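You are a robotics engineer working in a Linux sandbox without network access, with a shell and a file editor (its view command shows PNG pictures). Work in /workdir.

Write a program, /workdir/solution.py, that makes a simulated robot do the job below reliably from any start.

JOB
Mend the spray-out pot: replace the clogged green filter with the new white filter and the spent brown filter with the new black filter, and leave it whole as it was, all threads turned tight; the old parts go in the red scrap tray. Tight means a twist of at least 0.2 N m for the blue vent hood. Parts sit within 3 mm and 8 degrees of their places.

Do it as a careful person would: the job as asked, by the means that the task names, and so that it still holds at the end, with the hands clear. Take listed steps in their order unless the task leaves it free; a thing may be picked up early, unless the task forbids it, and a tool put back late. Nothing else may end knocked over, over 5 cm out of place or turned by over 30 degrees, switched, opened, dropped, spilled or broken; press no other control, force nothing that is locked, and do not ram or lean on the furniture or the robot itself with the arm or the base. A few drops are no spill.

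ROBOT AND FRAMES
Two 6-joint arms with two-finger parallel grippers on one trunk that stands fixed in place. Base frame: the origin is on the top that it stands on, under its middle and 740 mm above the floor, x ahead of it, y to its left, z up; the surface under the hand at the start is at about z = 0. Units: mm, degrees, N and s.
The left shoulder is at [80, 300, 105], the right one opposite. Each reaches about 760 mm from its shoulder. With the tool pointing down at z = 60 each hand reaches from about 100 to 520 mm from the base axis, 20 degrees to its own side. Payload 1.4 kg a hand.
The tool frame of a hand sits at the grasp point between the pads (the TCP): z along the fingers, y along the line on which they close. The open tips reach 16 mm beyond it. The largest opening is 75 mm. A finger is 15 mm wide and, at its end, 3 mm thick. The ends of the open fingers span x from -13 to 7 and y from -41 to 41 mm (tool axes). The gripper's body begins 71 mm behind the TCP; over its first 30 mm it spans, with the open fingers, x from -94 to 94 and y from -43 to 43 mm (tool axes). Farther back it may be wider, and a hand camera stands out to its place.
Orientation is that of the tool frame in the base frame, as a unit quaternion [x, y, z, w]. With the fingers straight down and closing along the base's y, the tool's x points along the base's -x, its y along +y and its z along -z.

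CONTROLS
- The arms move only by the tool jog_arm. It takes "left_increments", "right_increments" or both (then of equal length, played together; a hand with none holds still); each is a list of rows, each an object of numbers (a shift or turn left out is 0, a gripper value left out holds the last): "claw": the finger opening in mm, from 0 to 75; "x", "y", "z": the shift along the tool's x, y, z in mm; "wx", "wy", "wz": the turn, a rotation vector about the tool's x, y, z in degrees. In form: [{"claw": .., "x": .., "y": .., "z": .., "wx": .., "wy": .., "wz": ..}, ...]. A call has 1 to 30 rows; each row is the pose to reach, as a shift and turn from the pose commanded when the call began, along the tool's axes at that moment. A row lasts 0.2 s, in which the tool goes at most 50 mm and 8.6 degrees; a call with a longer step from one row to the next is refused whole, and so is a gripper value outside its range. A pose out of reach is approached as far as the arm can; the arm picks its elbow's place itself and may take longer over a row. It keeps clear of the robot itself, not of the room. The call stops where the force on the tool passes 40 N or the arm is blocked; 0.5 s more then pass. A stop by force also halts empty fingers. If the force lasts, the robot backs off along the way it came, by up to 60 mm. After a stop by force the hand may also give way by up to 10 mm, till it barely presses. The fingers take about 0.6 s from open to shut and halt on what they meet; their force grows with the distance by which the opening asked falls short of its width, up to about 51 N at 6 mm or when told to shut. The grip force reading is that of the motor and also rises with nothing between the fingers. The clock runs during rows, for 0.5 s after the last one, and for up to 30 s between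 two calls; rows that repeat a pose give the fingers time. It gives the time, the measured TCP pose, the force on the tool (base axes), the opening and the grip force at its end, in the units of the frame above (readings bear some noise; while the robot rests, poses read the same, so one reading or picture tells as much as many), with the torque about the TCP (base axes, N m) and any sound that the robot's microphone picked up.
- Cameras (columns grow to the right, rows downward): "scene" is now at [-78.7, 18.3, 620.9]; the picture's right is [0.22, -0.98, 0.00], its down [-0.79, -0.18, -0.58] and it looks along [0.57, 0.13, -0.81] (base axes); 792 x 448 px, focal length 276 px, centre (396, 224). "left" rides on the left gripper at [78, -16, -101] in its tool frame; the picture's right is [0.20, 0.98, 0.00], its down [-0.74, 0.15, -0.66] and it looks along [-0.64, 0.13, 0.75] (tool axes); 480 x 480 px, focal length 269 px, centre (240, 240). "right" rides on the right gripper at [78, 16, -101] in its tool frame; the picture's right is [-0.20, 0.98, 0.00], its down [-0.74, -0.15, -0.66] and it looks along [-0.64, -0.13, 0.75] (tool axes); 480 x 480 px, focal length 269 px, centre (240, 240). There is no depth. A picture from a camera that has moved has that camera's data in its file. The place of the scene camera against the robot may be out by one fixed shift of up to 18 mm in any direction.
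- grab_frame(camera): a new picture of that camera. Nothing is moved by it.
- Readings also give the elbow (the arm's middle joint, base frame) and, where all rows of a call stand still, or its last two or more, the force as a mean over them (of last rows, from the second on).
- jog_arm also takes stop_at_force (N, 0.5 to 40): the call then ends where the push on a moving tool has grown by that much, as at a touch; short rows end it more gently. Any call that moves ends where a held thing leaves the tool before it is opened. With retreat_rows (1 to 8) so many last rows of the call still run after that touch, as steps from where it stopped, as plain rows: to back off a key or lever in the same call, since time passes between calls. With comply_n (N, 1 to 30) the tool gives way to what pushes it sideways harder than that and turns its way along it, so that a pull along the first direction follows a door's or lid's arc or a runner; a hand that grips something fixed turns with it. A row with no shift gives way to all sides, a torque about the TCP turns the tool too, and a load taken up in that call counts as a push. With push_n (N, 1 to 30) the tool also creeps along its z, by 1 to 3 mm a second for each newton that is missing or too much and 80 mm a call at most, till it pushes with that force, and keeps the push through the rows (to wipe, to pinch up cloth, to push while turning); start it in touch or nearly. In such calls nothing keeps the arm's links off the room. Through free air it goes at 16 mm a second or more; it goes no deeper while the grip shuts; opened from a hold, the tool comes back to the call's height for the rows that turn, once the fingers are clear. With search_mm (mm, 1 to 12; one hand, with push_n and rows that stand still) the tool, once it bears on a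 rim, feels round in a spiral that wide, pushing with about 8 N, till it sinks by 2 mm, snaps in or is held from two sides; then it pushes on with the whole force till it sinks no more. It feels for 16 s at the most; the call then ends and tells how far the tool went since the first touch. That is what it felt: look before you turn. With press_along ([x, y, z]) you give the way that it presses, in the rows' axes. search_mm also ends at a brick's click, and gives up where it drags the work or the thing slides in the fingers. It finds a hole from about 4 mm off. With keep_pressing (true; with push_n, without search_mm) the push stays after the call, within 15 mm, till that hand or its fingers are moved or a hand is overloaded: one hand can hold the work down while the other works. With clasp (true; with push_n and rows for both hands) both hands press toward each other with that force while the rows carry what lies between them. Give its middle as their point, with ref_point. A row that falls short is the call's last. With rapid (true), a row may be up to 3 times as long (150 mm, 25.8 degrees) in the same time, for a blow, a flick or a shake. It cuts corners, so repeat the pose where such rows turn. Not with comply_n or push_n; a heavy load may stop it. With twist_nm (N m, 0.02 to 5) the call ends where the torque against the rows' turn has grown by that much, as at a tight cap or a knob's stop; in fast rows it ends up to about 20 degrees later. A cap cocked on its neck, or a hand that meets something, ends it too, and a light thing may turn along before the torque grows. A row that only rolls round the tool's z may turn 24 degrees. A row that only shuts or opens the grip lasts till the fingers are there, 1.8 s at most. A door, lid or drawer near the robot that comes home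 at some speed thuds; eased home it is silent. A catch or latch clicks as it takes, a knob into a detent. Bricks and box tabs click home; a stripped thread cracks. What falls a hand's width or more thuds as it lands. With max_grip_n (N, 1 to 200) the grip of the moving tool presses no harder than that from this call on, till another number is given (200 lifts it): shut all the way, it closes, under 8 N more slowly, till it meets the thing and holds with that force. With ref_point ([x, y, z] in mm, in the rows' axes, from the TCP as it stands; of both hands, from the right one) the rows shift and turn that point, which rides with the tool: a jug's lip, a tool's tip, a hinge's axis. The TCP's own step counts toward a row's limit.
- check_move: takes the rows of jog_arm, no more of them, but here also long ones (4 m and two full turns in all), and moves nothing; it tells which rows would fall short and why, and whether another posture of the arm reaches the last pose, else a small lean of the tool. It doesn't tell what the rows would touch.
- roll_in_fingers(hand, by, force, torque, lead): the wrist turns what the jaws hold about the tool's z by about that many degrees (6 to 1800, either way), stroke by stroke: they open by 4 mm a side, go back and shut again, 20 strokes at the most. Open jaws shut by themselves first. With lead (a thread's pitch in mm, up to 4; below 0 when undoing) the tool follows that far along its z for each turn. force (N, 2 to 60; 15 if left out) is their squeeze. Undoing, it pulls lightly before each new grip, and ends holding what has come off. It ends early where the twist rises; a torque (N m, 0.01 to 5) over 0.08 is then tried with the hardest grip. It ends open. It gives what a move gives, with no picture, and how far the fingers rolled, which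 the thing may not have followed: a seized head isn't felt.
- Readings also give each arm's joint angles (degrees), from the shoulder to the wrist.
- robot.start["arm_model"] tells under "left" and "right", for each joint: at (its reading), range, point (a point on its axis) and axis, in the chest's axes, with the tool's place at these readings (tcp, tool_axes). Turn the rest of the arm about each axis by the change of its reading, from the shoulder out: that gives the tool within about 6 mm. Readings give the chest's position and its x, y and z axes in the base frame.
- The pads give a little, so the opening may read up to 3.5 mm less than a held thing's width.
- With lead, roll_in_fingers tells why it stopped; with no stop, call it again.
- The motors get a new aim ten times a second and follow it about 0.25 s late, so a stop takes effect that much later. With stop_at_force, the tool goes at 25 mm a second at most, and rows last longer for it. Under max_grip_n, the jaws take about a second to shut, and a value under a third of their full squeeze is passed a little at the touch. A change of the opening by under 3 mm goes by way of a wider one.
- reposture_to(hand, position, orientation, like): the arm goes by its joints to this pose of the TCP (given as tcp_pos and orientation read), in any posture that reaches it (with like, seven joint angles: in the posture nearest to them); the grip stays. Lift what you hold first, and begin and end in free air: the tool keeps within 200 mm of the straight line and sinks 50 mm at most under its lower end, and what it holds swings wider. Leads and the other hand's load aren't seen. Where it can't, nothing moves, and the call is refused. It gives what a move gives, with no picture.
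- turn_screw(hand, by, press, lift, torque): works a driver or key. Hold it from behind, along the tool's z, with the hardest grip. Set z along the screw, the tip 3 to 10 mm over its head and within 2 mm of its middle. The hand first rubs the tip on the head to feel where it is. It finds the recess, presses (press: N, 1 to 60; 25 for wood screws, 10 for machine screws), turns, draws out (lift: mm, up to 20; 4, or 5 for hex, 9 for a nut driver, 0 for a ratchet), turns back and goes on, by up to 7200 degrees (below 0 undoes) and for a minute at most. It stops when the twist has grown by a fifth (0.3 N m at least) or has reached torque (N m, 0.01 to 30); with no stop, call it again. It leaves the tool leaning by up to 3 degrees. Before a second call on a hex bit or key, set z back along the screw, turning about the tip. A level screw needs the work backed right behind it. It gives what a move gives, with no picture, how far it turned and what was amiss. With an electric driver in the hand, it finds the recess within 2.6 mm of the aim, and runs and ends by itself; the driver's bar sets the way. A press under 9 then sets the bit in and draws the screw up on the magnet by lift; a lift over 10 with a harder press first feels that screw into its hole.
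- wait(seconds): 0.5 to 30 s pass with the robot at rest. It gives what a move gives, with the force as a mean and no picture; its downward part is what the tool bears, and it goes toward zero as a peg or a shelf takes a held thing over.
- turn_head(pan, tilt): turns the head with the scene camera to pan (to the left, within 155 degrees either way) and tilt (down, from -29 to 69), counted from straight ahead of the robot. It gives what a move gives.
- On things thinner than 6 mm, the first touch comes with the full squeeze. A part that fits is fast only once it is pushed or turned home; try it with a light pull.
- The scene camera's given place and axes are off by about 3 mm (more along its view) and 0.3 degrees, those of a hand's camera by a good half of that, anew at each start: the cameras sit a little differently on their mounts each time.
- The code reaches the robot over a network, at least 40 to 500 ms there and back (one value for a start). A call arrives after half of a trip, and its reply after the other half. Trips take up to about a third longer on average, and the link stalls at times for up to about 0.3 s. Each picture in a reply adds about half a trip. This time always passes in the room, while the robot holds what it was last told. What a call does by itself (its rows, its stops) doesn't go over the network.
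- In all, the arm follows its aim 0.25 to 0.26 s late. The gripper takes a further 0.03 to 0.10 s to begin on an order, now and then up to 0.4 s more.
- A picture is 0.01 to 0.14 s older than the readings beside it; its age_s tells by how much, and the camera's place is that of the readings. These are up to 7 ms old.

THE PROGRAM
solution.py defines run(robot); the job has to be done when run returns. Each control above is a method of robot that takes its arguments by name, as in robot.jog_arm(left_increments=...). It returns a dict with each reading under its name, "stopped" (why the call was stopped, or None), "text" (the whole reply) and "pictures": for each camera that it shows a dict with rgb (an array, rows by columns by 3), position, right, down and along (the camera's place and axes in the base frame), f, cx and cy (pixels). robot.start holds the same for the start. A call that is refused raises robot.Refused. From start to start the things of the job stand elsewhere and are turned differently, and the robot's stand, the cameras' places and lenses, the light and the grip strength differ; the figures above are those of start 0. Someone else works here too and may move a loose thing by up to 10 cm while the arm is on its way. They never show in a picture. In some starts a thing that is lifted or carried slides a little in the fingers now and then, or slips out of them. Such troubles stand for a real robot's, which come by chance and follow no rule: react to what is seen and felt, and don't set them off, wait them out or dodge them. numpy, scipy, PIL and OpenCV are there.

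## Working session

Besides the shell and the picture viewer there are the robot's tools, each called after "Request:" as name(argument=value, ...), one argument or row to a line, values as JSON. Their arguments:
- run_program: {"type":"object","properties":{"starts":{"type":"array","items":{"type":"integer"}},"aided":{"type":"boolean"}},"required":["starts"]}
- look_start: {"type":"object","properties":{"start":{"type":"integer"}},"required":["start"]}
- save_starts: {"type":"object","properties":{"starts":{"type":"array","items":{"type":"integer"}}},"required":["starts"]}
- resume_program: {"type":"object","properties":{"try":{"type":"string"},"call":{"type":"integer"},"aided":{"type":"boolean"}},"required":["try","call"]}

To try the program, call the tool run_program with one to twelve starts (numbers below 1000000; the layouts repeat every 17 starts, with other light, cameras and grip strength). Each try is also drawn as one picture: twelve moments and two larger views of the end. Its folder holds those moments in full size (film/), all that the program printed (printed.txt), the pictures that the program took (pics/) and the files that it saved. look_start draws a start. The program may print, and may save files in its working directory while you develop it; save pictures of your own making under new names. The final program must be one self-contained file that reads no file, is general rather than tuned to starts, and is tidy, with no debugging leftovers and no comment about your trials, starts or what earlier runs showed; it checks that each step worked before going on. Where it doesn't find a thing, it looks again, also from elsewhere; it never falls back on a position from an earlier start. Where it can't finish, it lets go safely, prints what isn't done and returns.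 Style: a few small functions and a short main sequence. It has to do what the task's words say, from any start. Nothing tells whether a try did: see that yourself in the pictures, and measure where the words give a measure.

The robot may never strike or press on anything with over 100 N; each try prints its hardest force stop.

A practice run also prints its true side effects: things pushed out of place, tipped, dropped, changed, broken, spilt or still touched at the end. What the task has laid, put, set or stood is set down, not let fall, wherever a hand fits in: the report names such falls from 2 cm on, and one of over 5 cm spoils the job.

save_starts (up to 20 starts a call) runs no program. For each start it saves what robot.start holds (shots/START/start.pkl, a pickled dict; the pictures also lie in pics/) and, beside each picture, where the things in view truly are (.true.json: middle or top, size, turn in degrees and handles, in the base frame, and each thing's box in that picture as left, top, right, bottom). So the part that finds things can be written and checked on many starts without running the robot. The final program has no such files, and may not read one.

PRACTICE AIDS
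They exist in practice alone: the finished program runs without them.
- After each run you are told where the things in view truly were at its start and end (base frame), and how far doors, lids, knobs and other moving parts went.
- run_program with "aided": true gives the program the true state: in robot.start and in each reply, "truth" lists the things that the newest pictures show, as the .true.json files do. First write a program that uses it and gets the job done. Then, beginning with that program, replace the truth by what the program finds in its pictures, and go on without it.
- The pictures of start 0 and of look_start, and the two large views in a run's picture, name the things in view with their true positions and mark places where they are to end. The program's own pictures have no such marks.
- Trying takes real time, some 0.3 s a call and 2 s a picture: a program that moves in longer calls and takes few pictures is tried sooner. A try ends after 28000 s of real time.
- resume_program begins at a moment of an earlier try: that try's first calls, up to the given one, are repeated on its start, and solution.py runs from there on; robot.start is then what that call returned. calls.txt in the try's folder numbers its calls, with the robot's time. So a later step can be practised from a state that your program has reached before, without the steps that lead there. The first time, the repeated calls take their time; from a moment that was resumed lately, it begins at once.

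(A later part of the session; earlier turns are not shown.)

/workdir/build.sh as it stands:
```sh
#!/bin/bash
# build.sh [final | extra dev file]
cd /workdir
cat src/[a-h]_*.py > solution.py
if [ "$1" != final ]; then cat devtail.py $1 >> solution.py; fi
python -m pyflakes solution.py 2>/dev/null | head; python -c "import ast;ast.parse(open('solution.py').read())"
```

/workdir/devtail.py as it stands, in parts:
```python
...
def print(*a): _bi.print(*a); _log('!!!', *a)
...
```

```bash
cd /workdir && cat src/h_*.py; cat devtail.py; cat ll.sh lo.sh ed.py
```

```text
# ---------------------------------------------------------------- steps

UNDO, DO_UP = 1, -1
PUSH = 13  # keeps the pot from turning along with the hood
FREE_STROKES = 8  # the thread has two turns
TIGHT = 0.5  # as read, with the friction of the joints in it
TIP = 35  # the lean of the hand to either side in tipping the hood over
RETRIES = np.array([(0, 0, 0), (0, 0, 0), (2.5, 0, 0), (-2.5, 0, 0), (0, 2.5, 0), (0, -2.5, 0)])


def survey(bench):
    """Draw both hands back and note where everything is."""
    for _ in range(2):
        view = bench.head_view()
        for thing in (bench.leaflet, bench.pot, bench.tray, bench.white, bench.black):
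            bench.sees(thing, view)
        bench.park(*bench.arms)
    bench.locate(bench.tray, bench.white, bench.black)


def reach_over(bench, part, holds, thing, place, turning=False):
    """Bring a hand above place(), till a look at the thing from there confirms it. Returns arm and heading."""
    for attempt in range(5):
        arm, heading = bench.approach(part, place(), holds, turning, rough=attempt == 0)
        if not bench.sees(thing, arm.view()):
            bench.find(thing)
            continue
        if thing is bench.pot:
            arm.calibrate(thing)
        down = way_down(place(), heading, arm.held, turning)
        cramped = tightness(arm, arm.joints(down), arm.gap, bench.obstacles(arm, part)).max() > 1.5
        if apart(arm.pose, down[0]) < 30 and (attempt or not cramped) and arm.can_follow(down):
            arm.ceiling = down[0, 2, 3]
            return arm, heading
    raise Cramped(f'no hand can get at the {thing.name}')


def close_in(arm, thing, place, heading, height, tolerance):
    """Move and look by turns, till the hand is truly so high above place()."""
    for _ in range(3):
        aimed = place()
        stopped = arm.move(rise(height) @ tool_for(aimed, heading, arm.held))
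        if stopped or not thing.see(arm.view(), CLOSE) or apart(aimed, place()) > 15:
            raise Trouble(f'the {thing.name} is not where it was')
        miss = apart(arm.pose, rise(height) @ tool_for(place(), heading, arm.held))
        if miss < tolerance:
            return
    if miss > tolerance + 5:
        raise Trouble(f'the hand does not come to the {thing.name}')


def reach_round(bench, part, holds, thing, place, turning=False):
    """Set open fingers round a part at place(), going by the look of a thing. Returns arm and heading."""
    arm, heading = reach_over(bench, part, holds, thing, place, turning)
    close_in(arm, thing, place, heading, 20, 6)
    close_in(arm, thing, place, heading, 0, 3)
    return arm, heading


def get_at(bench, part, onward=None):
    """Set open fingers round a part that is to go to an onward place. Returns arm and heading."""
    source = bench.pot if bench.pot.holds(part) else part
    screwed = source is bench.pot and part is bench.hood
    return reach_round(bench, part, list(bench.holds(part, onward)), source, lambda: part.pose, screwed)


def grip(arm, part):
    arm.set_fingers(0, max_grip_n=part.squeeze)
    if abs(arm.gap - 2 * part.radius + 1) > 5:
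        raise Trouble(f'the fingers did not close on the {part.name}')


def let_go(arm, opening=75):
    arm.part = None
    arm.set_fingers(opening)
    arm.back_off()


def progress(arm, path):
    return norm(path[:, :3, :3] - arm.pose[:3, :3], axis=(1, 2)).argmin()


def strokes(bench, arm, heading, way):
    """Grip the hood again and again, and yield the path of each stroke."""
    hood, angles = bench.hood, heading + way * STROKE * np.array([0, 0.5, -0.5])
    seen = []
    for before, angle in zip([heading, *angles], angles):
        arm.follow(tool_for(hood.pose, np.linspace(before, angle, 100), arm.held))
        if not hood.see(arm.view(), CLOSE):
            raise Trouble('the hood is not where it was')
        seen.append([*hood.pose[:3, 3], *turn_of(unspun(hood.pose))])
    # The hood seems to move as the hand goes round it, so the stroke follows a curve through the three looks.
    sweep = np.linspace(angles[2], angles[1], 101)
    curve = np.vander(sweep, 3) @ np.polyfit(angles, seen, 2)
    path = frame(curve[:, :3], curve[:, 3:]) @ spin(sweep) @ inv(arm.held)
    while True:
        close_in(arm, hood, lambda: hood.pose, sweep[0], 0, 2.5)
        path = frame(tool_for(hood.pose, sweep[0], arm.held)[:3, 3] - path[0, :3, 3]) @ path
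        grip(arm, hood)
        yield path
        arm.set_fingers(hood.opening)
        arm.follow(path[progress(arm, path) + 1::-1])


def turn_briskly(arm, path, **options):
    arm.press(PUSH)
    return arm.follow(path, turn_pace=4, **arm.pressing(PUSH), **options)


def turn_tight(arm, path):
    """Do the rest of a stroke in small steps, and read the twist after each. Returns whether it is tight."""
    arm.press(PUSH)
    marks = path[progress(arm, path)::4]
    for step in inv(marks[:-1]) @ marks[1:]:
        arm.send(np.array([arm.pose @ step] * 3), **arm.pressing(PUSH))
        if arm.reply[arm.side + '_ft_torque'][2] >= TIGHT:
            return True
    return False


def unscrew(bench):
    """Turn the hood back by well over its two turns, and lift it a little to see that the pot stays."""
    pot, hood = bench.pot, bench.hood
    arm, heading = get_at(bench, hood)
    paths = strokes(bench, arm, heading, UNDO)
    for path in islice(paths, FREE_STROKES + 1):
        turn_briskly(arm, path)
    arm.follow(next(paths)[:51])
    pot.see(arm.view(), CLOSE)
    stood = pot.pose
    pot.parts.remove(hood)
    arm.take(hood, arm.pose @ arm.held)
    arm.move(rise(25) @ arm.pose, 5)
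    if not pot.see(arm.view(), CLOSE) or apart(pot.pose, stood) > 12:
        arm.press(4, 25)
        arm.part = None
        pot.parts.append(hood)
        raise Trouble('the hood is still on its thread')


def draw_out(bench, part):
    """Set shut fingers on a part that lies too close to something, and slide it to where there is most room."""
    hooks = [Hold(arm, in_hand(part.height, lean, sideways), 0)
             for arm, lean, sideways in product(bench.arms, (-15, 0, 15), (-45, -30, -15, 15, 30, 45))]
    arm, heading = reach_over(bench, part, hooks, part, lambda: part.pose)
    close_in(arm, part, lambda: part.pose, heading, 20, 3)
    arm.move(tool_for(part.pose @ rise(3), heading, arm.held))
    arm.press(3, 6)

    def cost(shift):
        grips = (least_cost(Hold(each, in_hand(part.grip_height, 20), part.opening), shift @ part.pose,
                            bench.obstacles(each, part)) for each in bench.arms)
        return min(grips) + tightness(arm, arm.joints(shift @ arm.pose[None]), 0, bench.obstacles(arm, part))[0]

    shift = min(frame(45 * circle(12)), key=cost)
    arm.follow(between(arm.pose, shift @ arm.pose), 3, **arm.pressing(3))
    part.pose = shift @ part.pose
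    arm.back_off()


def pick_up(bench, part, onward):
    try:
        arm, _ = get_at(bench, part, onward)
    except Cramped:
        if bench.pot.holds(part):
            raise
        draw_out(bench, part)
        arm, _ = get_at(bench, part, onward)
    grip(arm, part)
    bench.lose(part)
    arm.take(part, arm.pose @ arm.held)
    arm.back_off()
    return arm


def put_on_post(bench, arm, part, heading):
    """Aim from just above the post and let the part sink; if it catches, lift it and aim again."""
    pot = bench.pot
    top = POST_HEIGHT - (pot.seat(part) - pot.pose)[2, 3]
    for offset in apply(spin(heading), RETRIES):
        def place():
            return frame(offset) @ pot.seat(part)

        close_in(arm, pot, place, heading, top + 20, 8)
        close_in(arm, pot, place, heading, top + 9, 4)
        arm.move(tool_for(place() @ rise(top + 4), heading, arm.held))
        arm.press(4, top + 4)
        if (arm.pose @ arm.held)[2, 3] < pot.seat(part)[2, 3] + 6:
            return pot.parts.append(part)
    raise Trouble(f'the {part.name} does not go onto the pot')


def lower(arm, place, heading):
    arm.move(rise(30) @ tool_for(frame(place[:3, 3]), heading, arm.held))
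    arm.press(4, 50)


def put_down(bench, arm, goal):
    part = arm.part
    _, heading = reach_over(bench, part, [Hold(arm, arm.held, part.opening)], goal, lambda: goal.seat(part))
    if goal is bench.pot:
        put_on_post(bench, arm, part, heading)
    else:
        lower(arm, goal.seat(part), heading)
    part.pose = arm.pose @ arm.held
    let_go(arm, 2 * part.radius + 10)
    view = arm.view()
    if not (part.see(view, CLOSE) and goal.see(view, CLOSE) and goal.holds(part)):
        bench.lose(part)
        raise Trouble(f'the {part.name} has not stayed in its place')


def tip_over(bench, hood):
    """Grip the fallen hood with the hand leaning one way, and set it down with the hand leaning the other way."""
    upward = hood.flip if hood.pose[2, 2] < -0.7 else frame()
    tilt = angle_between((hood.pose @ upward)[:3, 2], UP)
    holds = [Hold(arm, in_hand(hood.height / 2, way * (tilt - TIP)), hood.opening) for arm in bench.arms for way in (1, -1)]
    arm, _ = reach_round(bench, hood, holds, hood, lambda: hood.pose @ upward)
    grip(arm, hood)
    arm.take(hood, arm.pose @ in_hand(hood.height / 2, np.copysign(TIP, arm.held[0, 2] * (TIP - tilt))))
    bench.lose(hood)
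    arm.back_off()
    spot = bench.free_spot(arm).pose
    _, heading = bench.approach(hood, spot, [Hold(arm, arm.held, hood.opening)])
    lower(arm, spot, heading)
    let_go(arm)


def bring(bench, part, goal):
    """Take a part to the pot or the tray."""
    bench.locate(part, goal)
    if not goal.holds(part):
        put_down(bench, pick_up(bench, part, goal.seat(part)), goal)


def scrap(bench, part):
    bring(bench, part, bench.tray)
    bench.tray.keep_clear_of(part)


def take_off_hood(bench):
    bench.locate(bench.hood)
    if bench.pot.holds(bench.hood):
        unscrew(bench)
        free_hands(bench)


def stand_up(bench, hood):
    for _ in range(4):
        bench.locate(hood)
        if hood.pose[2, 2] > 0.7:
            return
        tip_over(bench, hood)
    raise Trouble('the hood does not stand up')


def screw_on(bench):
    """Put the hood on, turn it till it is tight, and see that it has gone down to its seat."""
    hood, pot = bench.hood, bench.pot
    stand_up(bench, hood)
    bring(bench, hood, pot)
    arm, heading = get_at(bench, hood)
    paths = enumerate(islice(strokes(bench, arm, heading, DO_UP), FREE_STROKES + 6))
    tight = any((count >= FREE_STROKES or turn_briskly(arm, path, twist_nm=0.4)) and turn_tight(arm, path)
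                for count, path in paths)
    arm.set_fingers(hood.opening)
    close_in(arm, pot, lambda: hood.pose, heading, 0, 6)
    arm.back_off()
    if not tight or (inv(pot.pose) @ hood.pose)[2, 3] > HOOD_SEAT + 3.5:
        take_off_hood(bench)
        raise Trouble('the hood does not run down its thread')


def free_hands(bench):
    """Set down what a hand holds, and get the fingers clear."""
    for arm in bench.arms:
        if arm.part:
            arm.back_off()
            put_down(bench, arm, bench.free_spot(arm))
        elif not arm.parked:
            let_go(arm, 75 if arm.gap > 5 else 0)


def clear_away(bench):
    free_hands(bench)
    bench.park(*bench.arms)


def persist(bench, step, *arguments):
    """Try a step till it works, each time with the hands held differently."""
    for attempt, bench.lean in enumerate((20, 20, 28, 12, 34, 20)):
        try:
            if attempt:
                free_hands(bench)
            step(bench, *arguments)
            return True
        except (Trouble, bench.robot.Refused) as trouble:
            print(trouble)
    return False


def run(robot):
    bench = Bench(robot)
    steps = [('find the things', survey),
             ('take the hood off', take_off_hood),
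             ('scrap the brown filter', scrap, bench.brown),
             ('scrap the green filter', scrap, bench.green),
             ('fit the white filter', bring, bench.white, bench.pot),
             ('fit the black filter', bring, bench.black, bench.pot),
             ('screw the hood on tight', screw_on)]
    while steps and persist(bench, *steps[0][1:]):
        steps.pop(0)
    persist(bench, clear_away)
    print('Not done: ' + ', '.join(step[0] for step in steps) if steps else 'The pot is mended.')


# ================= DEV TAIL =================
import sys as _sys, time as _time, pickle as _pickle, os as _os, builtins as _bi, traceback as _tb
_sys.path.insert(0, '/workdir')
from dv import overlay as _overlay
np.set_printoptions(precision=1, suppress=True, linewidth=220)
_L = open('log.txt', 'w'); _T0 = _time.time(); _N = {'call': 0, 'view': -1, 'truth': {}}
_os.makedirs('ov', exist_ok=True)
def _log(*a): _bi.print(*a, file=_L, flush=True)
def print(*a): _bi.print(*a); _log('!!!', *a)
def _wrap(owner, name, after=None, before=None):
    f = owner[name] if isinstance(owner, dict) else getattr(owner, name)
    def g(*a, **k):
        if before: before(*a, **k)
        r = f(*a, **k)
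        if after: after(r, *a, **k)
        return r
    if isinstance(owner, dict): owner[name] = g
    else: setattr(owner, name, g)
class _Robot:
    def __init__(s, r): s.r = r; s.start = r.start; s.Refused = r.Refused
    def __getattr__(s, n):
        f = getattr(s.r, n)
        def g(**k):
            _N['call'] += 1; r = f(**k); _N['text'] = r.get('text')
            for t in r.get('truth') or []: _N['truth'][t['name']] = t
            return r
        return g
def _pp(p): return 'None' if p is None else f"{p[:3,3]} t{turn_of(unspun(p))[:2]} h{heading_of(p[:,0]):.0f}"
def _sent(arm, poses, claws, o, r):
    R = arm.reply; h = arm.side
    _log(f"  #{_N['call']} t{R['t']:.0f} {h[0]} n{len(poses)} claw={claws} { {k:v for k,v in o.items() if k!='press_along'} or ''} p{arm.pose[:3,3]} e{arm.pose[:3,3]-poses[-1][:3,3]} r{turn_of(arm.pose@inv(poses[-1]))} F{R[h+'_wrist_force']} T{R[h+'_ft_torque']} g{arm.gap}", R['stopped'] or r or '')
    extra = [l for l in R['text'].split('\n') if not l.startswith(('t:', 'left_', 'right_', 'chest', 'head pan', 'truth', 'left joints', 'right joints', 'stopped in')) and l.strip()]
    if extra: _log('      TEXT', ' | '.join(extra)[:400])
    if r == 'fell short' or R['stopped']: _log('      STOP', r, R['stopped'])
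_send = Arm.send
def _send2(arm, poses, claw=None, **o):
    r = None
    try: r = _send(arm, poses, claw, **o); return r
    finally: _sent(arm, poses, claw, o, r)
Arm.send = _send2
def _checked(r, arm, poses):
    if not r: _log(f"    check {arm.side} no: {poses[-1][:3,3]} lean {angle_between(poses[-1][:3,2], -UP):.0f} rel {(heading_of(-poses[-1][:,0]) - heading_of(poses[-1][:3,3]-arm.base) + 180) % 360 - 180:.0f} n{len(poses)}", _N['text'][_N['text'].find('(row'):][:90])
_wrap(Arm, 'can_follow', _checked)
_wrap(Arm, 'calibrate', lambda r, arm, pot: _log(f"    slack {arm.side} {arm.slack} pot {_pp(pot.pose)}"))
def _viewed(r, v, pic, shift=np.eye(4)):
    _N['view'] += 1; v.n = _N['view']; v.items = []; v.txt = f'{v.n} '; v.pic = pic; v.shift = shift
_wrap(View, '__init__', _viewed)
_TN = {'hood': 'blue vent hood', 'pot': 'spray-out pot', 'green filter': 'clogged green filter', 'brown filter': 'spent brown filter', 'scrap tray': 'red scrap tray'}
def _note(v, th, pose, m, tag=''):
    t = _N['truth'].get(_TN.get(th.name, th.name)); e = ''
    if t and 'centre' in t: e = f"true {t['centre']} yaw {t['yaw']} tilt {t['tilt']}"
    if isinstance(th, Filter) and pose is not None: e += f" tones {np.round(100*th.tones_at(v,pose))} rim {100*th.tones_at(v,pose,22)[0]:.0f}"
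    _log(f"    v{v.n} #{_N['call']} {tag}{th.name} m={m:.2f} {_pp(pose)} {e}")
    sh = None if isinstance(th, Pot) else getattr(th, 'shape', None)
    if isinstance(th, Pot): sh = HOODED_POT if th.holds(th.hood) else th.shape
    if isinstance(th, Leaflet): sh = LEAFLET
    if isinstance(th, Tray): sh = Shape(lines=chain([(85,70,20),(-85,70,20),(-85,-70,20),(85,-70,20),(85,70,20)], ANY))
    if sh is not None and pose is not None: v.items.append((sh, pose))
    v.txt += f"{tag}{th.name[:5]} {m:.2f} "
    cv2.imwrite(f'ov/{v.n:03d}.jpg', _overlay(v, v.items, 2, text=v.txt), [cv2.IMWRITE_JPEG_QUALITY, 85])
    _pickle.dump(dict(pic=v.pic, shift=v.shift, free=np.packbits(v.free), items=[p for _, p in v.items], txt=v.txt, truth=dict(_N['truth'])), open(f'ov/{v.n:03d}.pkl', 'wb'))
def _bo(r, scored):
    if isinstance(r[1], np.ndarray): _N['m'] = r[0]; _N['p'] = r[1]
_wrap(globals(), 'best_of', _bo)
_depth = [0]
def _see(cls):
    f = cls.__dict__['see']
    def g(s, v, radius):
        _N['m'] = -1; _depth[0] += 1
        try: r = f(s, v, radius)
        finally: _depth[0] -= 1
        if not (cls is Thing and isinstance(s, Pot)): _note(v, s, s.pose if r else None, _N['m'], '' if r else 'NO ')
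        return r
    cls.see = g
for _c in (Thing, Pot, Tray): _see(_c)
def _near(r, s, v, pose, radius):
    if _depth[0] == 0 and r[1] is not None: _note(v, s, r[1] if r[1] is not None else _N['p'], r[0], 'held ')
for _c in (Filter, Hood): _wrap(_c, 'near', _near)
_wrap(Arm, 'take', lambda r, arm, part, pose: _log(f"    held {part.name} at {apply(arm.held, part.grip_height*UP)-GRIP_POINT} lean {angle_between(arm.held[:3,2],-UP):.1f} side {arm.held[1,2]*57.3:.1f}"))
for _n in [n for n in ('survey','draw_out','tip_over','bring','pick_up','put_down','put_on_post','screw_on','unscrew','free_hands','take_off_hood') if n in globals()]:
    _wrap(globals(), _n, before=lambda *a, _n=_n, **k: _log(f"== {_n} {[x.name for x in a if hasattr(x,'name')]} #{_N['call']} real {_time.time()-_T0:.0f}s cpu {_time.process_time():.0f}s"))
_wrap(Bench, 'approach', lambda r, b, part, place, *a, **k: _log(f"   approach {r[0].side} lean {np.degrees(np.arctan2(-r[0].held[0,2],-r[0].held[2,2])):.0f} side {np.degrees(np.arcsin(r[0].held[1,2])):.0f} heading {r[1]:.0f} rel {r[1] - heading_of(place[:3,3] - r[0].base):.0f} to {place[:3,3]}"))
_run = run
def run(robot):
    try: globals().get('dev_run', _run)(_Robot(robot))
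    except Exception: _log(_tb.format_exc()); raise
    _log(f"end real {_time.time()-_T0:.0f}s cpu {_time.process_time():.0f}s")
def _resumed(robot, on_pot, base=None):
    """a bench for a resumed try"""
    s = dict(robot.wait(seconds=0.5)); s['pictures'] = {c: robot.grab_frame(camera=c)['pictures'][c] for c in ('left', 'right', 'scene')}
    robot.start = s
    b = Bench(robot)
    if base is not None:
        class _R: start = _pickle.load(open(f'/workdir/shots/{base}/start.pkl', 'rb'))
        for a in b.arms: a.camera_shift = Arm(_R, a.side).camera_shift
    b.pot.parts = [getattr(b, n) for n in on_pot]
    return b
#!/bin/bash
# ll.sh run [width]: compact log with calls
cat /workdir/runs/$1*/log.txt | sed -E 's/ true \[/ T[/; s/\.0([],])/\1/g; s/ +/ /g; s/claw=None//; s/ real.*//; s/ filter//; s/ r\[[^]]*\]//; s/\[ /[/g; s/, /,/g; s/.push_n./P/' | cut -c1-${2:-130}
#!/bin/bash
# lo.sh run : compact log without calls
grep -v '^  #' /workdir/runs/$1*/log.txt | sed -E 's/ true \[/ T[/; s/\.0([],])/\1/g; s/ +/ /g; s/ real.*//; s/ filter//' | cut -c1-${2:-130}
def sub(f,a,b):
    f=f if '.' in f else __import__('glob').glob(f'/workdir/src/{f}_*.py')[0]
    s=open(f).read(); assert s.count(a)==1,(f,a,s.count(a)); open(f,'w').write(s.replace(a,b))
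def subr(f,a,z,b):
    f=f if '.' in f else __import__('glob').glob(f'/workdir/src/{f}_*.py')[0]
    s=open(f).read(); i=s.index(a); j=s.index(z,i) if z else len(s); open(f,'w').write(s[:i]+b+s[j:])
```

```bash
cd /workdir && ./build.sh && python -c "print([(s, s%17) for s in (390,407,387,385)])"
```

```text
[(390, 16), (407, 16), (387, 13), (385, 11)]
```

Request:
run_program(
  starts=[390,407,387,385],
)

```text
start 390: the simulator could not run this start; take another

start 407: the program ran to its end; ended at 563 s after 243 calls; force stops 0; side effects: none; picture: runs/028_start407/film.png
truly, at the start (base frame, mm): spray-out pot middle [248.0, -90.0, 71.0], turned -68.0 degrees; white filter middle [168.0, 70.0, 17.0], turned 128.0 degrees; black filter middle [127.0, 208.0, 13.0], turned -162.0 degrees; blue vent hood middle [262.0, -125.0, 121.0], turned -68.0 degrees; scrap tray top [413.0, -321.0, 4.0], turned -81.0 degrees; red scrap tray middle [413.0, -321.0, 11.0], turned -81.0 degrees; red bead middle [619.0, -382.0, 7.0], turned -44.0 degrees; spray-out pot leaflet middle [441.0, 77.0, 133.0], turned -39.0 degrees; filter board middle [103.0, 110.0, 7.0], turned -48.0 degrees
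truly, at the end (base frame, mm): spray-out pot middle [248.0, -90.0, 71.0], turned -67.0 degrees; white filter middle [261.0, -125.0, 114.0], turned 114.0 degrees; black filter middle [130.0, 171.0, 13.0], turned -168.0 degrees; blue vent hood middle [230.0, -278.0, 23.0], turned -19.0 degrees; clogged green filter middle [408.0, -284.0, 12.0], turned -154.0 degrees; spent brown filter middle [420.0, -357.0, 12.0], turned -148.0 degrees; scrap tray top [413.0, -321.0, 4.0], turned -81.0 degrees; red scrap tray middle [413.0, -321.0, 11.0], turned -81.0 degrees; spray-out pot leaflet middle [441.0, 77.0, 133.0], turned -39.0 degrees; filter board middle [98.0, 85.0, 7.0], turned -49.0 degrees; red bead middle [619.0, -382.0, 7.0], turned -44.0 degrees
the left hand was held up on its way
the black filter is not where it was
the left hand was held up on its way
the left hand was held up on its way
the left hand was held up on its way
the black filter is not where it was
the left hand was held up on its way
Not done: fit the black filter, screw the hood on tight

start 387: the program ran to its end; ended at 659 s after 342 calls; force stops 0; side effects: none; picture: runs/028_start387/film.png
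truly, at the start (base frame, mm): spray-out pot middle [201.0, -30.0, 71.0], turned -37.0 degrees; white filter middle [403.0, 388.0, 8.0], turned 49.0 degrees; black filter middle [153.0, 256.0, 8.0], turned -154.0 degrees; blue vent hood middle [231.0, -53.0, 121.0], turned -37.0 degrees; scrap tray top [280.0, -252.0, 4.0], turned -98.0 degrees; filter board middle [267.0, 227.0, 7.0], turned -97.0 degrees; red scrap tray middle [280.0, -252.0, 11.0], turned -98.0 degrees; red bead middle [318.0, -458.0, 7.0], turned -89.0 degrees; spray-out pot leaflet middle [508.0, 93.0, 133.0], turned -80.0 degrees
truly, at the end (base frame, mm): spray-out pot middle [202.0, -30.0, 71.0], turned -37.0 degrees; white filter middle [231.0, -53.0, 114.0], turned -57.0 degrees; black filter middle [231.0, -53.0, 130.0], turned 123.0 degrees; blue vent hood middle [231.0, -53.0, 121.0], turned 90.0 degrees; clogged green filter middle [273.0, -291.0, 12.0], turned -59.0 degrees; spent brown filter middle [286.0, -215.0, 12.0], turned -55.0 degrees; scrap tray top [280.0, -252.0, 4.0], turned -98.0 degrees; red scrap tray middle [280.0, -252.0, 11.0], turned -98.0 degrees; filter board middle [267.0, 227.0, 7.0], turned -97.0 degrees; red bead middle [318.0, -458.0, 7.0], turned -89.0 degrees; spray-out pot leaflet middle [508.0, 93.0, 133.0], turned -80.0 degrees; brass key peg middle [-42.0, -118.0, 11.0], turned -89.0 degrees
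there is no room for a hand with the black filter
The pot is mended.

start 385: the program ran to its end; ended at 685 s after 310 calls; force stops 0; side effects: none; picture: runs/028_start385/film.png
truly, at the start (base frame, mm): spray-out pot middle [190.0, -16.0, 71.0], turned -143.0 degrees; white filter middle [354.0, 174.0, 8.0], turned -3.0 degrees; black filter middle [164.0, 228.0, 17.0], turned 156.0 degrees; blue vent hood middle [160.0, -39.0, 121.0], turned -143.0 degrees; scrap tray top [226.0, -259.0, 4.0], turned -78.0 degrees; spray-out pot leaflet middle [498.0, -149.0, 133.0], turned -95.0 degrees; red scrap tray middle [226.0, -259.0, 11.0], turned -78.0 degrees; filter board middle [214.0, 195.0, 7.0], turned -93.0 degrees; red bead middle [268.0, -508.0, 7.0], turned -89.0 degrees
truly, at the end (base frame, mm): spray-out pot middle [190.0, -17.0, 71.0], turned -143.0 degrees; blue vent hood middle [160.0, -39.0, 121.0], turned -1.0 degrees; clogged green filter middle [217.0, -220.0, 12.0], turned -123.0 degrees; spent brown filter middle [232.0, -301.0, 12.0], turned 125.0 degrees; scrap tray top [226.0, -259.0, 4.0], turned -78.0 degrees; red scrap tray middle [226.0, -259.0, 11.0], turned -78.0 degrees; filter board middle [214.0, 195.0, 7.0], turned -93.0 degrees; red bead middle [268.0, -508.0, 7.0], turned -89.0 degrees; spray-out pot leaflet middle [498.0, -149.0, 133.0], turned -95.0 degrees; brass key peg middle [-92.0, -168.0, 11.0], turned -89.0 degrees
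The pot is mended.
```

```bash
cd /workdir && ./ll.sh 028_start407 170 | awk '/bring \[.black/{f=1} f' | grep -v "check " | head -90
```

```text
== bring ['black','pot'] #166
== pick_up ['black'] #166
 #167 t429 r n8  p[270.2 -299.4 211.2] e[0.2 0.6 1.2] F[2.2,-1,2.5] T[0.03,0.03,0.08] g54.8 
 #168 t431 l n2 claw=64 p[268.8 300. 209.9] e[0.8 0.4 -0.7] F[-0.4,-0.1,0.3] T[-0.01,0.02,-0.06] g64.0 
 #185 t448 l n17  p[140.1 222.9 84.1] e[2.8 1.3 -0.7] F[-0.1,0,1.2] T[0.05,-0.05,-0.06] g64.0 
 approach left lean -16 side 0 heading 40 rel 90 to [130.7 215.1 5.3]
 v42 #186 NO black m=0.06 None 
 v43 #187 NO black m=0.33 None 
 v44 #188 black m=0.55 [129.8 214.1 7.5] t[-11.3 9.2] h-1 tones [-85. 0. 7.] rim -22
== draw_out ['black'] #194
 #195 t478 l n2 claw=0 p[139.3 222.3 84.1] e[-0.8 -0.6 -0. ] F[-2,0.4,-1.5] T[0.01,-0.08,-0.03] g0.0 
 #197 t484 l n22  p[130.7 211.8 97.6] e[-1. -1.5 0.1] F[0.2,-0.3,1.6] T[-0.05,0.04,-0.01] g0.0 
 approach left lean 15 side 30 heading -6 rel 45 to [129.8 214.1 7.5]
 v45 #198 black m=0.72 [121.4 208. 4.9] t[-8.9 13.4] h-2 tones [-122. -0. 8.] rim -25
 #200 t491 l n4  p[126.4 208.9 53.2] e[1.1 2.9 0.6] F[0,0.5,2.5] T[0.06,-0.02,-0.06] g0.0 
 v46 #201 black m=0.73 [121.9 206.8 5.9] t[-9.3 13.5] h-2 tones [-154. 0. 7.] rim -56
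 #202 t493 l n1  p[125.6 205.7 53.4] e[-0.2 0.6 -0.2] F[-0.9,1.9,-1.3] T[0.02,0,0.04] g0.0 
 v47 #203 black m=0.74 [122.2 206.9 6. ] t[-9.2 13.7] h-2 tones [-155. 1. 3.] rim -48
 #204 t495 l n2  p[126.6 204.2 36.4] e[-0.4 -1.4 -0.1] F[-0.8,-0.9,1.5] T[-0.01,0.01,0.02] g0.0 
 #205 t498 l n7  {P: 3} p[126.3 205. 30.1] e[-0.3 0.8 -6.3] F[-0.2,0.3,4.1] T[0.01,-0.03,0.03] g0.0 
 #206 t502 l n16  {P: 3} p[123.7 179.7 29.9] e[-2.6 19.7 -0.2] F[1,4.7,4.6] T[0.07,0.03,-0.06] g0.0 
 #208 t508 l n9  p[128.3 149.7 79.1] e[4.6 -30. -15.5] F[-0.2,-0.4,0.4] T[-0.04,-0.02,-0.02] g0.0 fell short
 STOP fell short None
 #209 t510 l n2 claw=64 p[128.6 149.4 78. ] e[0.3 -0.3 -1.1] F[-0.3,1.4,-0.6] T[0.02,-0.01,-0.04] g63.6 
 #211 t513 l n5  p[122.3 166. 88.2] e[0.2 0.5 0.8] F[-0.6,-0.7,-0.5] T[0,0,-0.01] g63.6 stopped in row 5 (left hand): the arm was blocked (forearm on something outside); 
 TEXT the left forearm leant on something,up to 43 N | hardest press of base,trunk or arm so far: 42 N | stops so far: 1
 STOP stopped in row 5 (left hand): the arm was blocked (forearm on something outside); the commanded pose is now the measured one stopped in row 5 (left hand): the arm w
!!! the left hand was held up on its way
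== free_hands [] #211
 #212 t514 l n2 claw=75 p[122.4 166. 88.2] e[0.1 -0. 0. ] F[-0.5,-0.1,0.1] T[0.01,-0.01,-0.03] g74.5 
 TEXT hardest press of base,trunk or arm so far: 42 N | stops so far: 1
== bring ['black','pot'] #212
== pick_up ['black'] #212
 #213 t516 l n2 claw=64 p[122.4 166. 88.2] e[0. 0. 0.] F[-0.1,-0.6,-0.6] T[0.02,-0.02,-0.01] g63.6 
 TEXT hardest press of base,trunk or arm so far: 42 N | stops so far: 1
 #215 t518 l n1  p[122.2 165.6 87.1] e[0.1 0.1 -0.3] F[-0.3,-4.6,3] T[0.07,-0.01,0.03] g63.6 
 TEXT the left forearm leant on something,up to 12 N | hardest press of base,trunk or arm so far: 42 N | stops so far: 1
 approach left lean 28 side 0 heading -6 rel 60 to [122.2 161.9 6. ]
 v48 #216 black m=0.74 [127.5 167.5 6. ] t[-9.2 13. ] h-2 tones [-150. 1. 4.] rim -43
 #218 t524 l n4  p[121.7 166.4 82.8] e[-5.4 -4.7 37.4] F[-0.7,-0.8,-0.9] T[0,0.01,-0.02] g63.6 stopped in row 2 (left hand): the arm was blocked (forearm on something out
 TEXT the left forearm leant on something,up to 39 N | hardest press of base,trunk or arm so far: 42 N | stops so far: 2
 STOP stopped in row 2 (left hand): the arm was blocked (forearm on something outside); the commanded pose is now the measured one stopped in row 2 (left hand): the arm w
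!!! the black is not where it was
== free_hands [] #218
 #219 t525 l n2 claw=75 p[121.8 166.2 83.2] e[0.1 -0.2 0.4] F[-0.7,0.5,-0.7] T[-0.01,-0.04,0.01] g74.5 
 TEXT the left forearm leant on something,up to 6 N | hardest press of base,trunk or arm so far: 42 N | stops so far: 2
== bring ['black','pot'] #219
== pick_up ['black'] #219
 #220 t527 l n2 claw=64 p[121.8 166.2 83.2] e[0. 0. 0.] F[-0.7,0.3,0] T[0.02,0.01,0.01] g63.6 
 TEXT hardest press of base,trunk or arm so far: 42 N | stops so far: 2
 #222 t529 l n1  p[124.4 168. 82.1] e[-1.8 -2.9 -5.2] F[-1,-2.2,0] T[0.06,-0.02,0.04] g63.6 stopped in row 1 (left hand): the arm was blocked (forearm on something outsid
 TEXT the left forearm leant on something,up to 59 N | hardest press of base,trunk or arm so far: 56 N | stops so far: 3
 STOP stopped in row 1 (left hand): the arm was blocked (forearm on something outside); the commanded pose is now the measured one stopped in row 1 (left hand): the arm w
!!! the left hand was held up on its way
== free_hands [] #222
 #223 t531 l n2 claw=75 p[124.3 167. 82.7] e[-0.1 -1. 0.6] F[0.2,1.8,-1.4] T[-0.02,0,0.01] g74.5 
 TEXT the left forearm leant on something,up to 7 N | hardest press of base,trunk or arm so far: 56 N | stops so far: 3
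== bring ['black','pot'] #223
== pick_up ['black'] #223
 #224 t533 l n2 claw=64 p[124.3 167. 82.7] e[0. 0. 0.] F[-0.6,0.8,0.2] T[-0.02,0.02,-0.05] g63.6 
 TEXT hardest press of base,trunk or arm so far: 56 N | stops so far: 3
 #226 t535 l n1  p[125.4 168.7 84.5] e[-1.7 -2.2 -2.9] F[2,-2.1,-0.3] T[-0.05,-0.01,-0.05] g63.6 stopped in row 1 (left hand): the arm was blocked (forearm on something o
 TEXT the left forearm leant on something,up to 59 N | hardest press of base,trunk or arm so far: 59 N | stops so far: 4
 STOP stopped in row 1 (left hand): the arm was blocked (forearm on something outside); the commanded pose is now the measured one stopped in row 1 (left hand): the arm w
!!! the left hand was held up on its way
== free_hands [] #226
 #227 t537 l n2 claw=75 p[125.4 168.6 84.5] e[0. -0.1 -0. ] F[0.9,-3.5,1.5] T[-0.04,0,-0.02] g74.5 
 TEXT the left forearm leant on something,up to 16 N | hardest press of base,trunk or arm so far: 59 N | stops so far: 4
== bring ['black','pot'] #227
== pick_up ['black'] #227
 #228 t539 l n2 claw=64 p[125.4 168.7 84.4] e[0. 0.1 -0.1] F[0.3,-4.7,0.6] T[-0.01,0,-0.02] g63.6 
 TEXT the left forearm leant on something,up to 8 N | hardest press of base,trunk or arm so far: 59 N | stops so far: 4
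 #230 t541 l n1  p[127.2 169.5 84. ] e[1. -1.4 -3.3] F[2.2,-1.5,0.5] T[-0.01,0.04,0.01] g63.6 stopped in row 1 (left hand): the arm was blocked (forearm on something outs
 TEXT the left forearm leant on something,up to 35 N | hardest press of base,trunk or arm so far: 59 N | stops so far: 5
 STOP stopped in row 1 (left hand): the arm was blocked (forearm on something outside); the commanded pose is now the measured one stopped in row 1 (left hand): the arm w
!!! the left hand was held up on its way
== free_hands [] #230
 #231 t542 l n2 claw=75 p[127.3 169.5 83.9] e[0.1 0. -0.1] F[0.3,0.3,0.7] T[0.01,0.02,-0.03] g74.5 
 TEXT the left forearm leant on something,up to 7 N | hardest press of base,trunk or arm so far: 59 N | stops so far: 5
== bring ['black','pot'] #231
== pick_up ['black'] #231
 #232 t544 l n2 claw=64 p[126.9 169.2 83.9] e[-0.4 -0.3 -0. ] F[-0.3,0.2,-0.6] T[-0.02,0,-0.01] g63.6 
 TEXT hardest press of base,trunk or arm so far: 59 N | stops so far: 5
 #234 t546 l n1  p[125.9 169.8 85.6] e[-1.2 -1.1 -1.8] F[-8.5,-17.6,-0.9] T[-0.02,-0.06,0.07] g63.6 
 TEXT the left forearm leant on something,up to 35 N | hardest press of base,trunk or arm so far: 59 N | stops so far: 5
 approach left lean 28 side 0 heading -3 rel 60 to [127.5 167.5 6. ]
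 v49 #235 black m=0.74 [128. 167.8 5.1] t[-9.4 12.4] h-1 tones [-149. 1. 5.] rim -37
 #237 t552 l n4  p[125.9 170.2 76.1] e[-1.5 -1.1 31.6] F[-0.5,-0.9,-1.3] T[0,0.03,0.02] g63.6 stopped in row 3 (left hand): the arm was blocked (forearm on something outs
 TEXT the left forearm leant on something,up to 41 N | hardest press of base,trunk or arm so far: 59 N | stops so far: 6
 STOP stopped in row 3 (left hand): the arm was blocked (forearm on something outside); the commanded pose is now the measured one stopped in row 3 (left hand): the arm w
```

View /workdir/runs/028_start407/film.png

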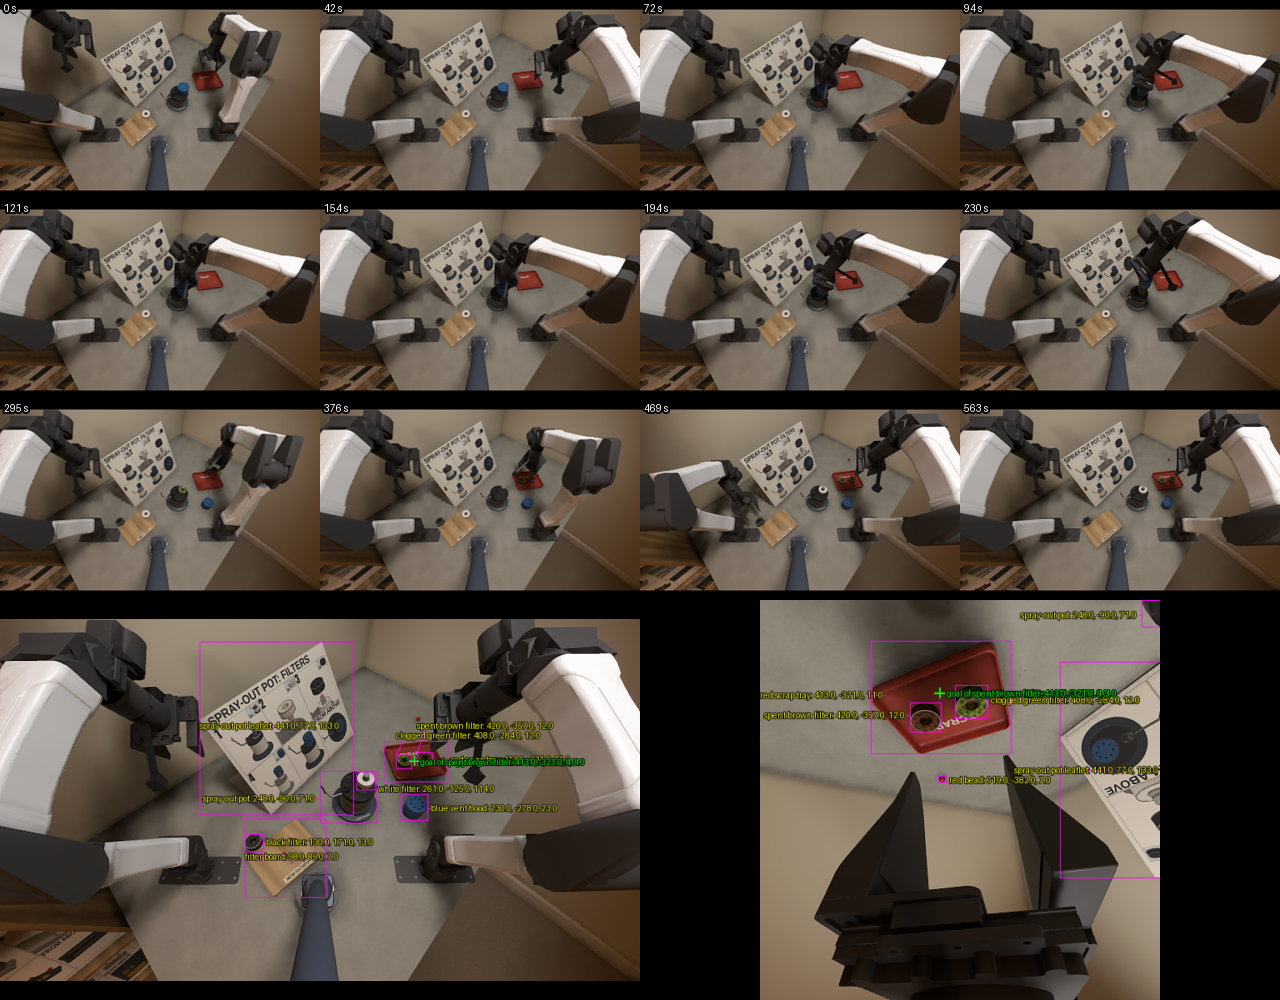

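```bash
cd /workdir && for r in 025_start356 025_start373; do ./ll.sh $r 150 | awk '/bring \[.black/{f=1} f' | grep -v "check " | head -16; done; ./ll.sh 028_start407 170 | awk '/bring \[.black/{f=1} f' | grep "check " | head -30; ls runs/028_start407/ runs/028_start407/film; grep -n "^21[01]" runs/028_start407/calls.txt | cut -c1-300
```

```text
== bring ['black','pot'] #180
== pick_up ['black'] #180
 #181 t374 r n8  p[272.4 -298.5 208.6] e[2.4 1.5 -1.4] F[1.7,-0.3,2.2] T[0.02,0.01,0.04] g54.6 
 #225 t412 l n24 claw=64 p[145.4 210.3 86.7] e[0. -0.4 0.8] F[1.1,0.4,1] T[0.02,-0.05,0.03] g64.0 
 approach left lean -24 heading -77 rel -30 to [140.6 214.4 5.4]
 v47 #226 black m=0.55 [124.3 203.4 4.2] t[-11. 5.1] h0 tones [-97. 1. 5.] rim -0
 #271 t463 l n17 claw=64 p[129.3 208.6 84.5] e[3.1 1.4 -1.3] F[1.6,-0.8,0.4] T[-0.03,0.02,-0.06] g64.0 
 approach left lean 6 heading -11 rel 45 to [124.3 203.4 4.2]
 v48 #272 black m=0.67 [126.4 203.9 3.7] t[-9.8 11. ] h-1 tones [-144. -0. 8.] rim -20
 #274 t469 l n4  p[130.5 209.9 43.8] e[-3.6 -0.7 1.3] F[-0.4,-2.1,1.6] T[0.01,0,0] g64.0 
 v49 #275 black m=0.64 [125.5 204.7 3.9] t[-9.7 11.3] h-1 tones [-114. -3. 12.] rim -40
 #276 t471 l n2  p[133.9 205.4 23.1] e[4.4 -2.6 -0.2] F[-0.1,-0.4,3.2] T[-0.04,-0.06,-0.05] g64.0 
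 TEXT the left forearm leant on something,up to 8 N
 v50 #277 black m=0.64 [124.5 205.4 3.7] t[-9.9 11. ] h-1 tones [-105. -3. 10.] rim -26
 #278 t473 l n1  p[130.7 206.8 22.9] e[2.3 -2. -0.2] F[0,0.5,5.1] T[0.12,-0.09,-0.12] g63.8 
 v51 #279 black m=0.64 [123.2 205.7 4.2] t[-9.8 11.8] h-1 tones [-109. -2. 10.] rim -43
== bring ['black','pot'] #186
== pick_up ['black'] #186
 #187 t388 r n7  p[269.9 -301.5 212.9] e[-0.2 -1.5 2.9] F[0.3,0.4,1.2] T[-0.05,-0.04,0.01] g54.8 
 #219 t415 l n28 claw=64 p[120.3 205.9 84.5] e[0.3 1.9 -1.1] F[-0.9,-2.3,1.2] T[0.03,0.05,0.04] g64.1 
 approach left lean -24 heading -117 rel -60 to [120.4 206.6 4.3]
 v49 #220 black m=0.49 [126.9 202. 3.4] t[-15.5 -0.8] h0 tones [-125. 5. -1.] rim -26
 #238 t433 l n2 claw=64 p[123.4 200.4 85.6] e[-0.3 -0.7 1. ] F[0.3,-1.7,0.8] T[0.03,0.05,-0.05] g64.1 
 approach left lean -24 heading -116 rel -60 to [126.9 202. 3.4]
 v50 #239 black m=0.52 [125.1 204.7 5.8] t[-7. 11.3] h-3 tones [-124. 5. -1.] rim -25
 #300 t484 l n16 claw=64 p[185.5 66.4 161.4] e[1.7 -2.1 0.5] F[1.3,0.1,0.3] T[-0.07,-0.03,-0.07] g64.1 
 #301 t488 l n16 claw=64 p[123.1 202.8 88.4] e[-2.2 0.1 1.1] F[0.6,-1.7,1.8] T[-0.06,-0.02,-0.01] g64.1 
 approach left lean 32 heading 49 rel 105 to [125.1 204.7 5.8]
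 v51 #302 black m=0.77 [119.6 207.4 4.6] t[-9.1 13.4] h-3 tones [-118. -1. 7.] rim -35
 #346 t527 l n17 claw=64 p[190.5 62.1 167.7] e[0.6 3.2 -1.7] F[1.3,-1.5,2.8] T[0.03,0.04,0.04] g64.1 
 #347 t531 l n16 claw=64 p[121. 202.6 85.8] e[0. -1.9 0.1] F[-1.3,1,-0.1] T[-0.08,0.03,0.06] g64.1 
 approach left lean -24 heading -117 rel -60 to [119.6 207.4 4.6]
 check left no: [131.5 218.3 25.1] lean 10 rel 60 n22 (row 20: the arm would meet the robot's body; short by 10.0 mm and 1.0 degrees; no clear p
 check left no: [132.4 218.5 25. ] lean 9 rel 59 n22 (row 20: the arm would meet the robot's body; short by 6.0 mm and 1.0 degrees; no clear po
 check left no: [131.7 217.8 25.1] lean 7 rel 75 n22 (row 20: the arm would meet the robot's body; short by 13.0 mm and 2.0 degrees; no clear p
 check left no: [130.9 217.4 25.2] lean 10 rel 76 n22 (row 20: the arm would meet the robot's body; short by 16.0 mm and 2.0 degrees; no clear p
 check left no: [130.6 218.2 25.1] lean 13 rel 61 n22 (row 20: the arm would meet the robot's body; short by 13.0 mm and 2.0 degrees; no clear p
 check left no: [132.5 218.2 25.1] lean 6 rel 74 n22 (row 20: the arm would meet the robot's body; short by 10.0 mm and 2.0 degrees; no clear p
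 check left no: [130.1 217. 25.1] lean 13 rel 76 n22 (row 20: the arm would meet the robot's body; short by 17.0 mm and 2.0 degrees; no clear p
 check left no: [137.3 221.6 22.8] lean 29 rel 84 n22 (row 21: the arm would meet the robot's body; short by 35.0 mm and 0.0 degrees; another po
 check left no: [131.5 218.3 87.1] lean 10 rel 60 n20 (row 20: the arm would meet the robot's body; short by 10.0 mm and 1.0 degrees; no clear p
 check left no: [132.4 218.5 87. ] lean 9 rel 59 n20 (row 20: the arm would meet the robot's body; short by 6.0 mm and 1.0 degrees; no clear po
 check left no: [131.7 217.8 87.1] lean 7 rel 75 n20 (row 20: the arm would meet the robot's body; short by 13.0 mm and 2.0 degrees; no clear p
 check left no: [130.9 217.4 87.2] lean 10 rel 76 n20 (row 20: the arm would meet the robot's body; short by 16.0 mm and 2.0 degrees; no clear p
 check left no: [130.6 218.2 87.1] lean 13 rel 61 n20 (row 20: the arm would meet the robot's body; short by 13.0 mm and 2.0 degrees; no clear p
 check left no: [132.5 218.2 87.1] lean 6 rel 74 n20 (row 20: the arm would meet the robot's body; short by 10.0 mm and 2.0 degrees; no clear p
 check left no: [130.1 217. 87.1] lean 13 rel 76 n20 (row 20: the arm would meet the robot's body; short by 17.0 mm and 2.0 degrees; no clear p
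 check left no: [130.9 217.7 27.2] lean 11 rel 60 n22 (row 20: the arm would meet the robot's body; short by 10.0 mm and 2.0 degrees; no clear p
 check left no: [131. 217.2 27.2] lean 7 rel 75 n22 (row 20: the arm would meet the robot's body; short by 14.0 mm and 3.0 degrees; no clear p
 check left no: [131.8 217.8 27.1] lean 10 rel 59 n22 (row 20: the arm would meet the robot's body; short by 7.0 mm and 2.0 degrees; no clear po
 check left no: [130.2 216.8 27.3] lean 10 rel 75 n22 (row 20: the arm would meet the robot's body; short by 16.0 mm and 3.0 degrees; no clear p
 check left no: [130. 217.5 27.2] lean 13 rel 61 n22 (row 20: the arm would meet the robot's body; short by 12.0 mm and 4.0 degrees; no clear p
 check left no: [131.9 217.5 27.1] lean 7 rel 74 n22 (row 20: the arm would meet the robot's body; short by 11.0 mm and 3.0 degrees; no clear p
runs/028_start407/:
calls.txt
film
film.png
log.txt
ov
pics
printed.txt
solution.py

runs/028_start407/film:
00_0s.png
01_42s.png
02_72s.png
03_94s.png
04_121s.png
05_154s.png
06_194s.png
07_230s.png
08_295s.png
09_376s.png
10_469s.png
11_563s.png
210:210 510.8 s check_move
211:211 513.1 s jog_arm
```

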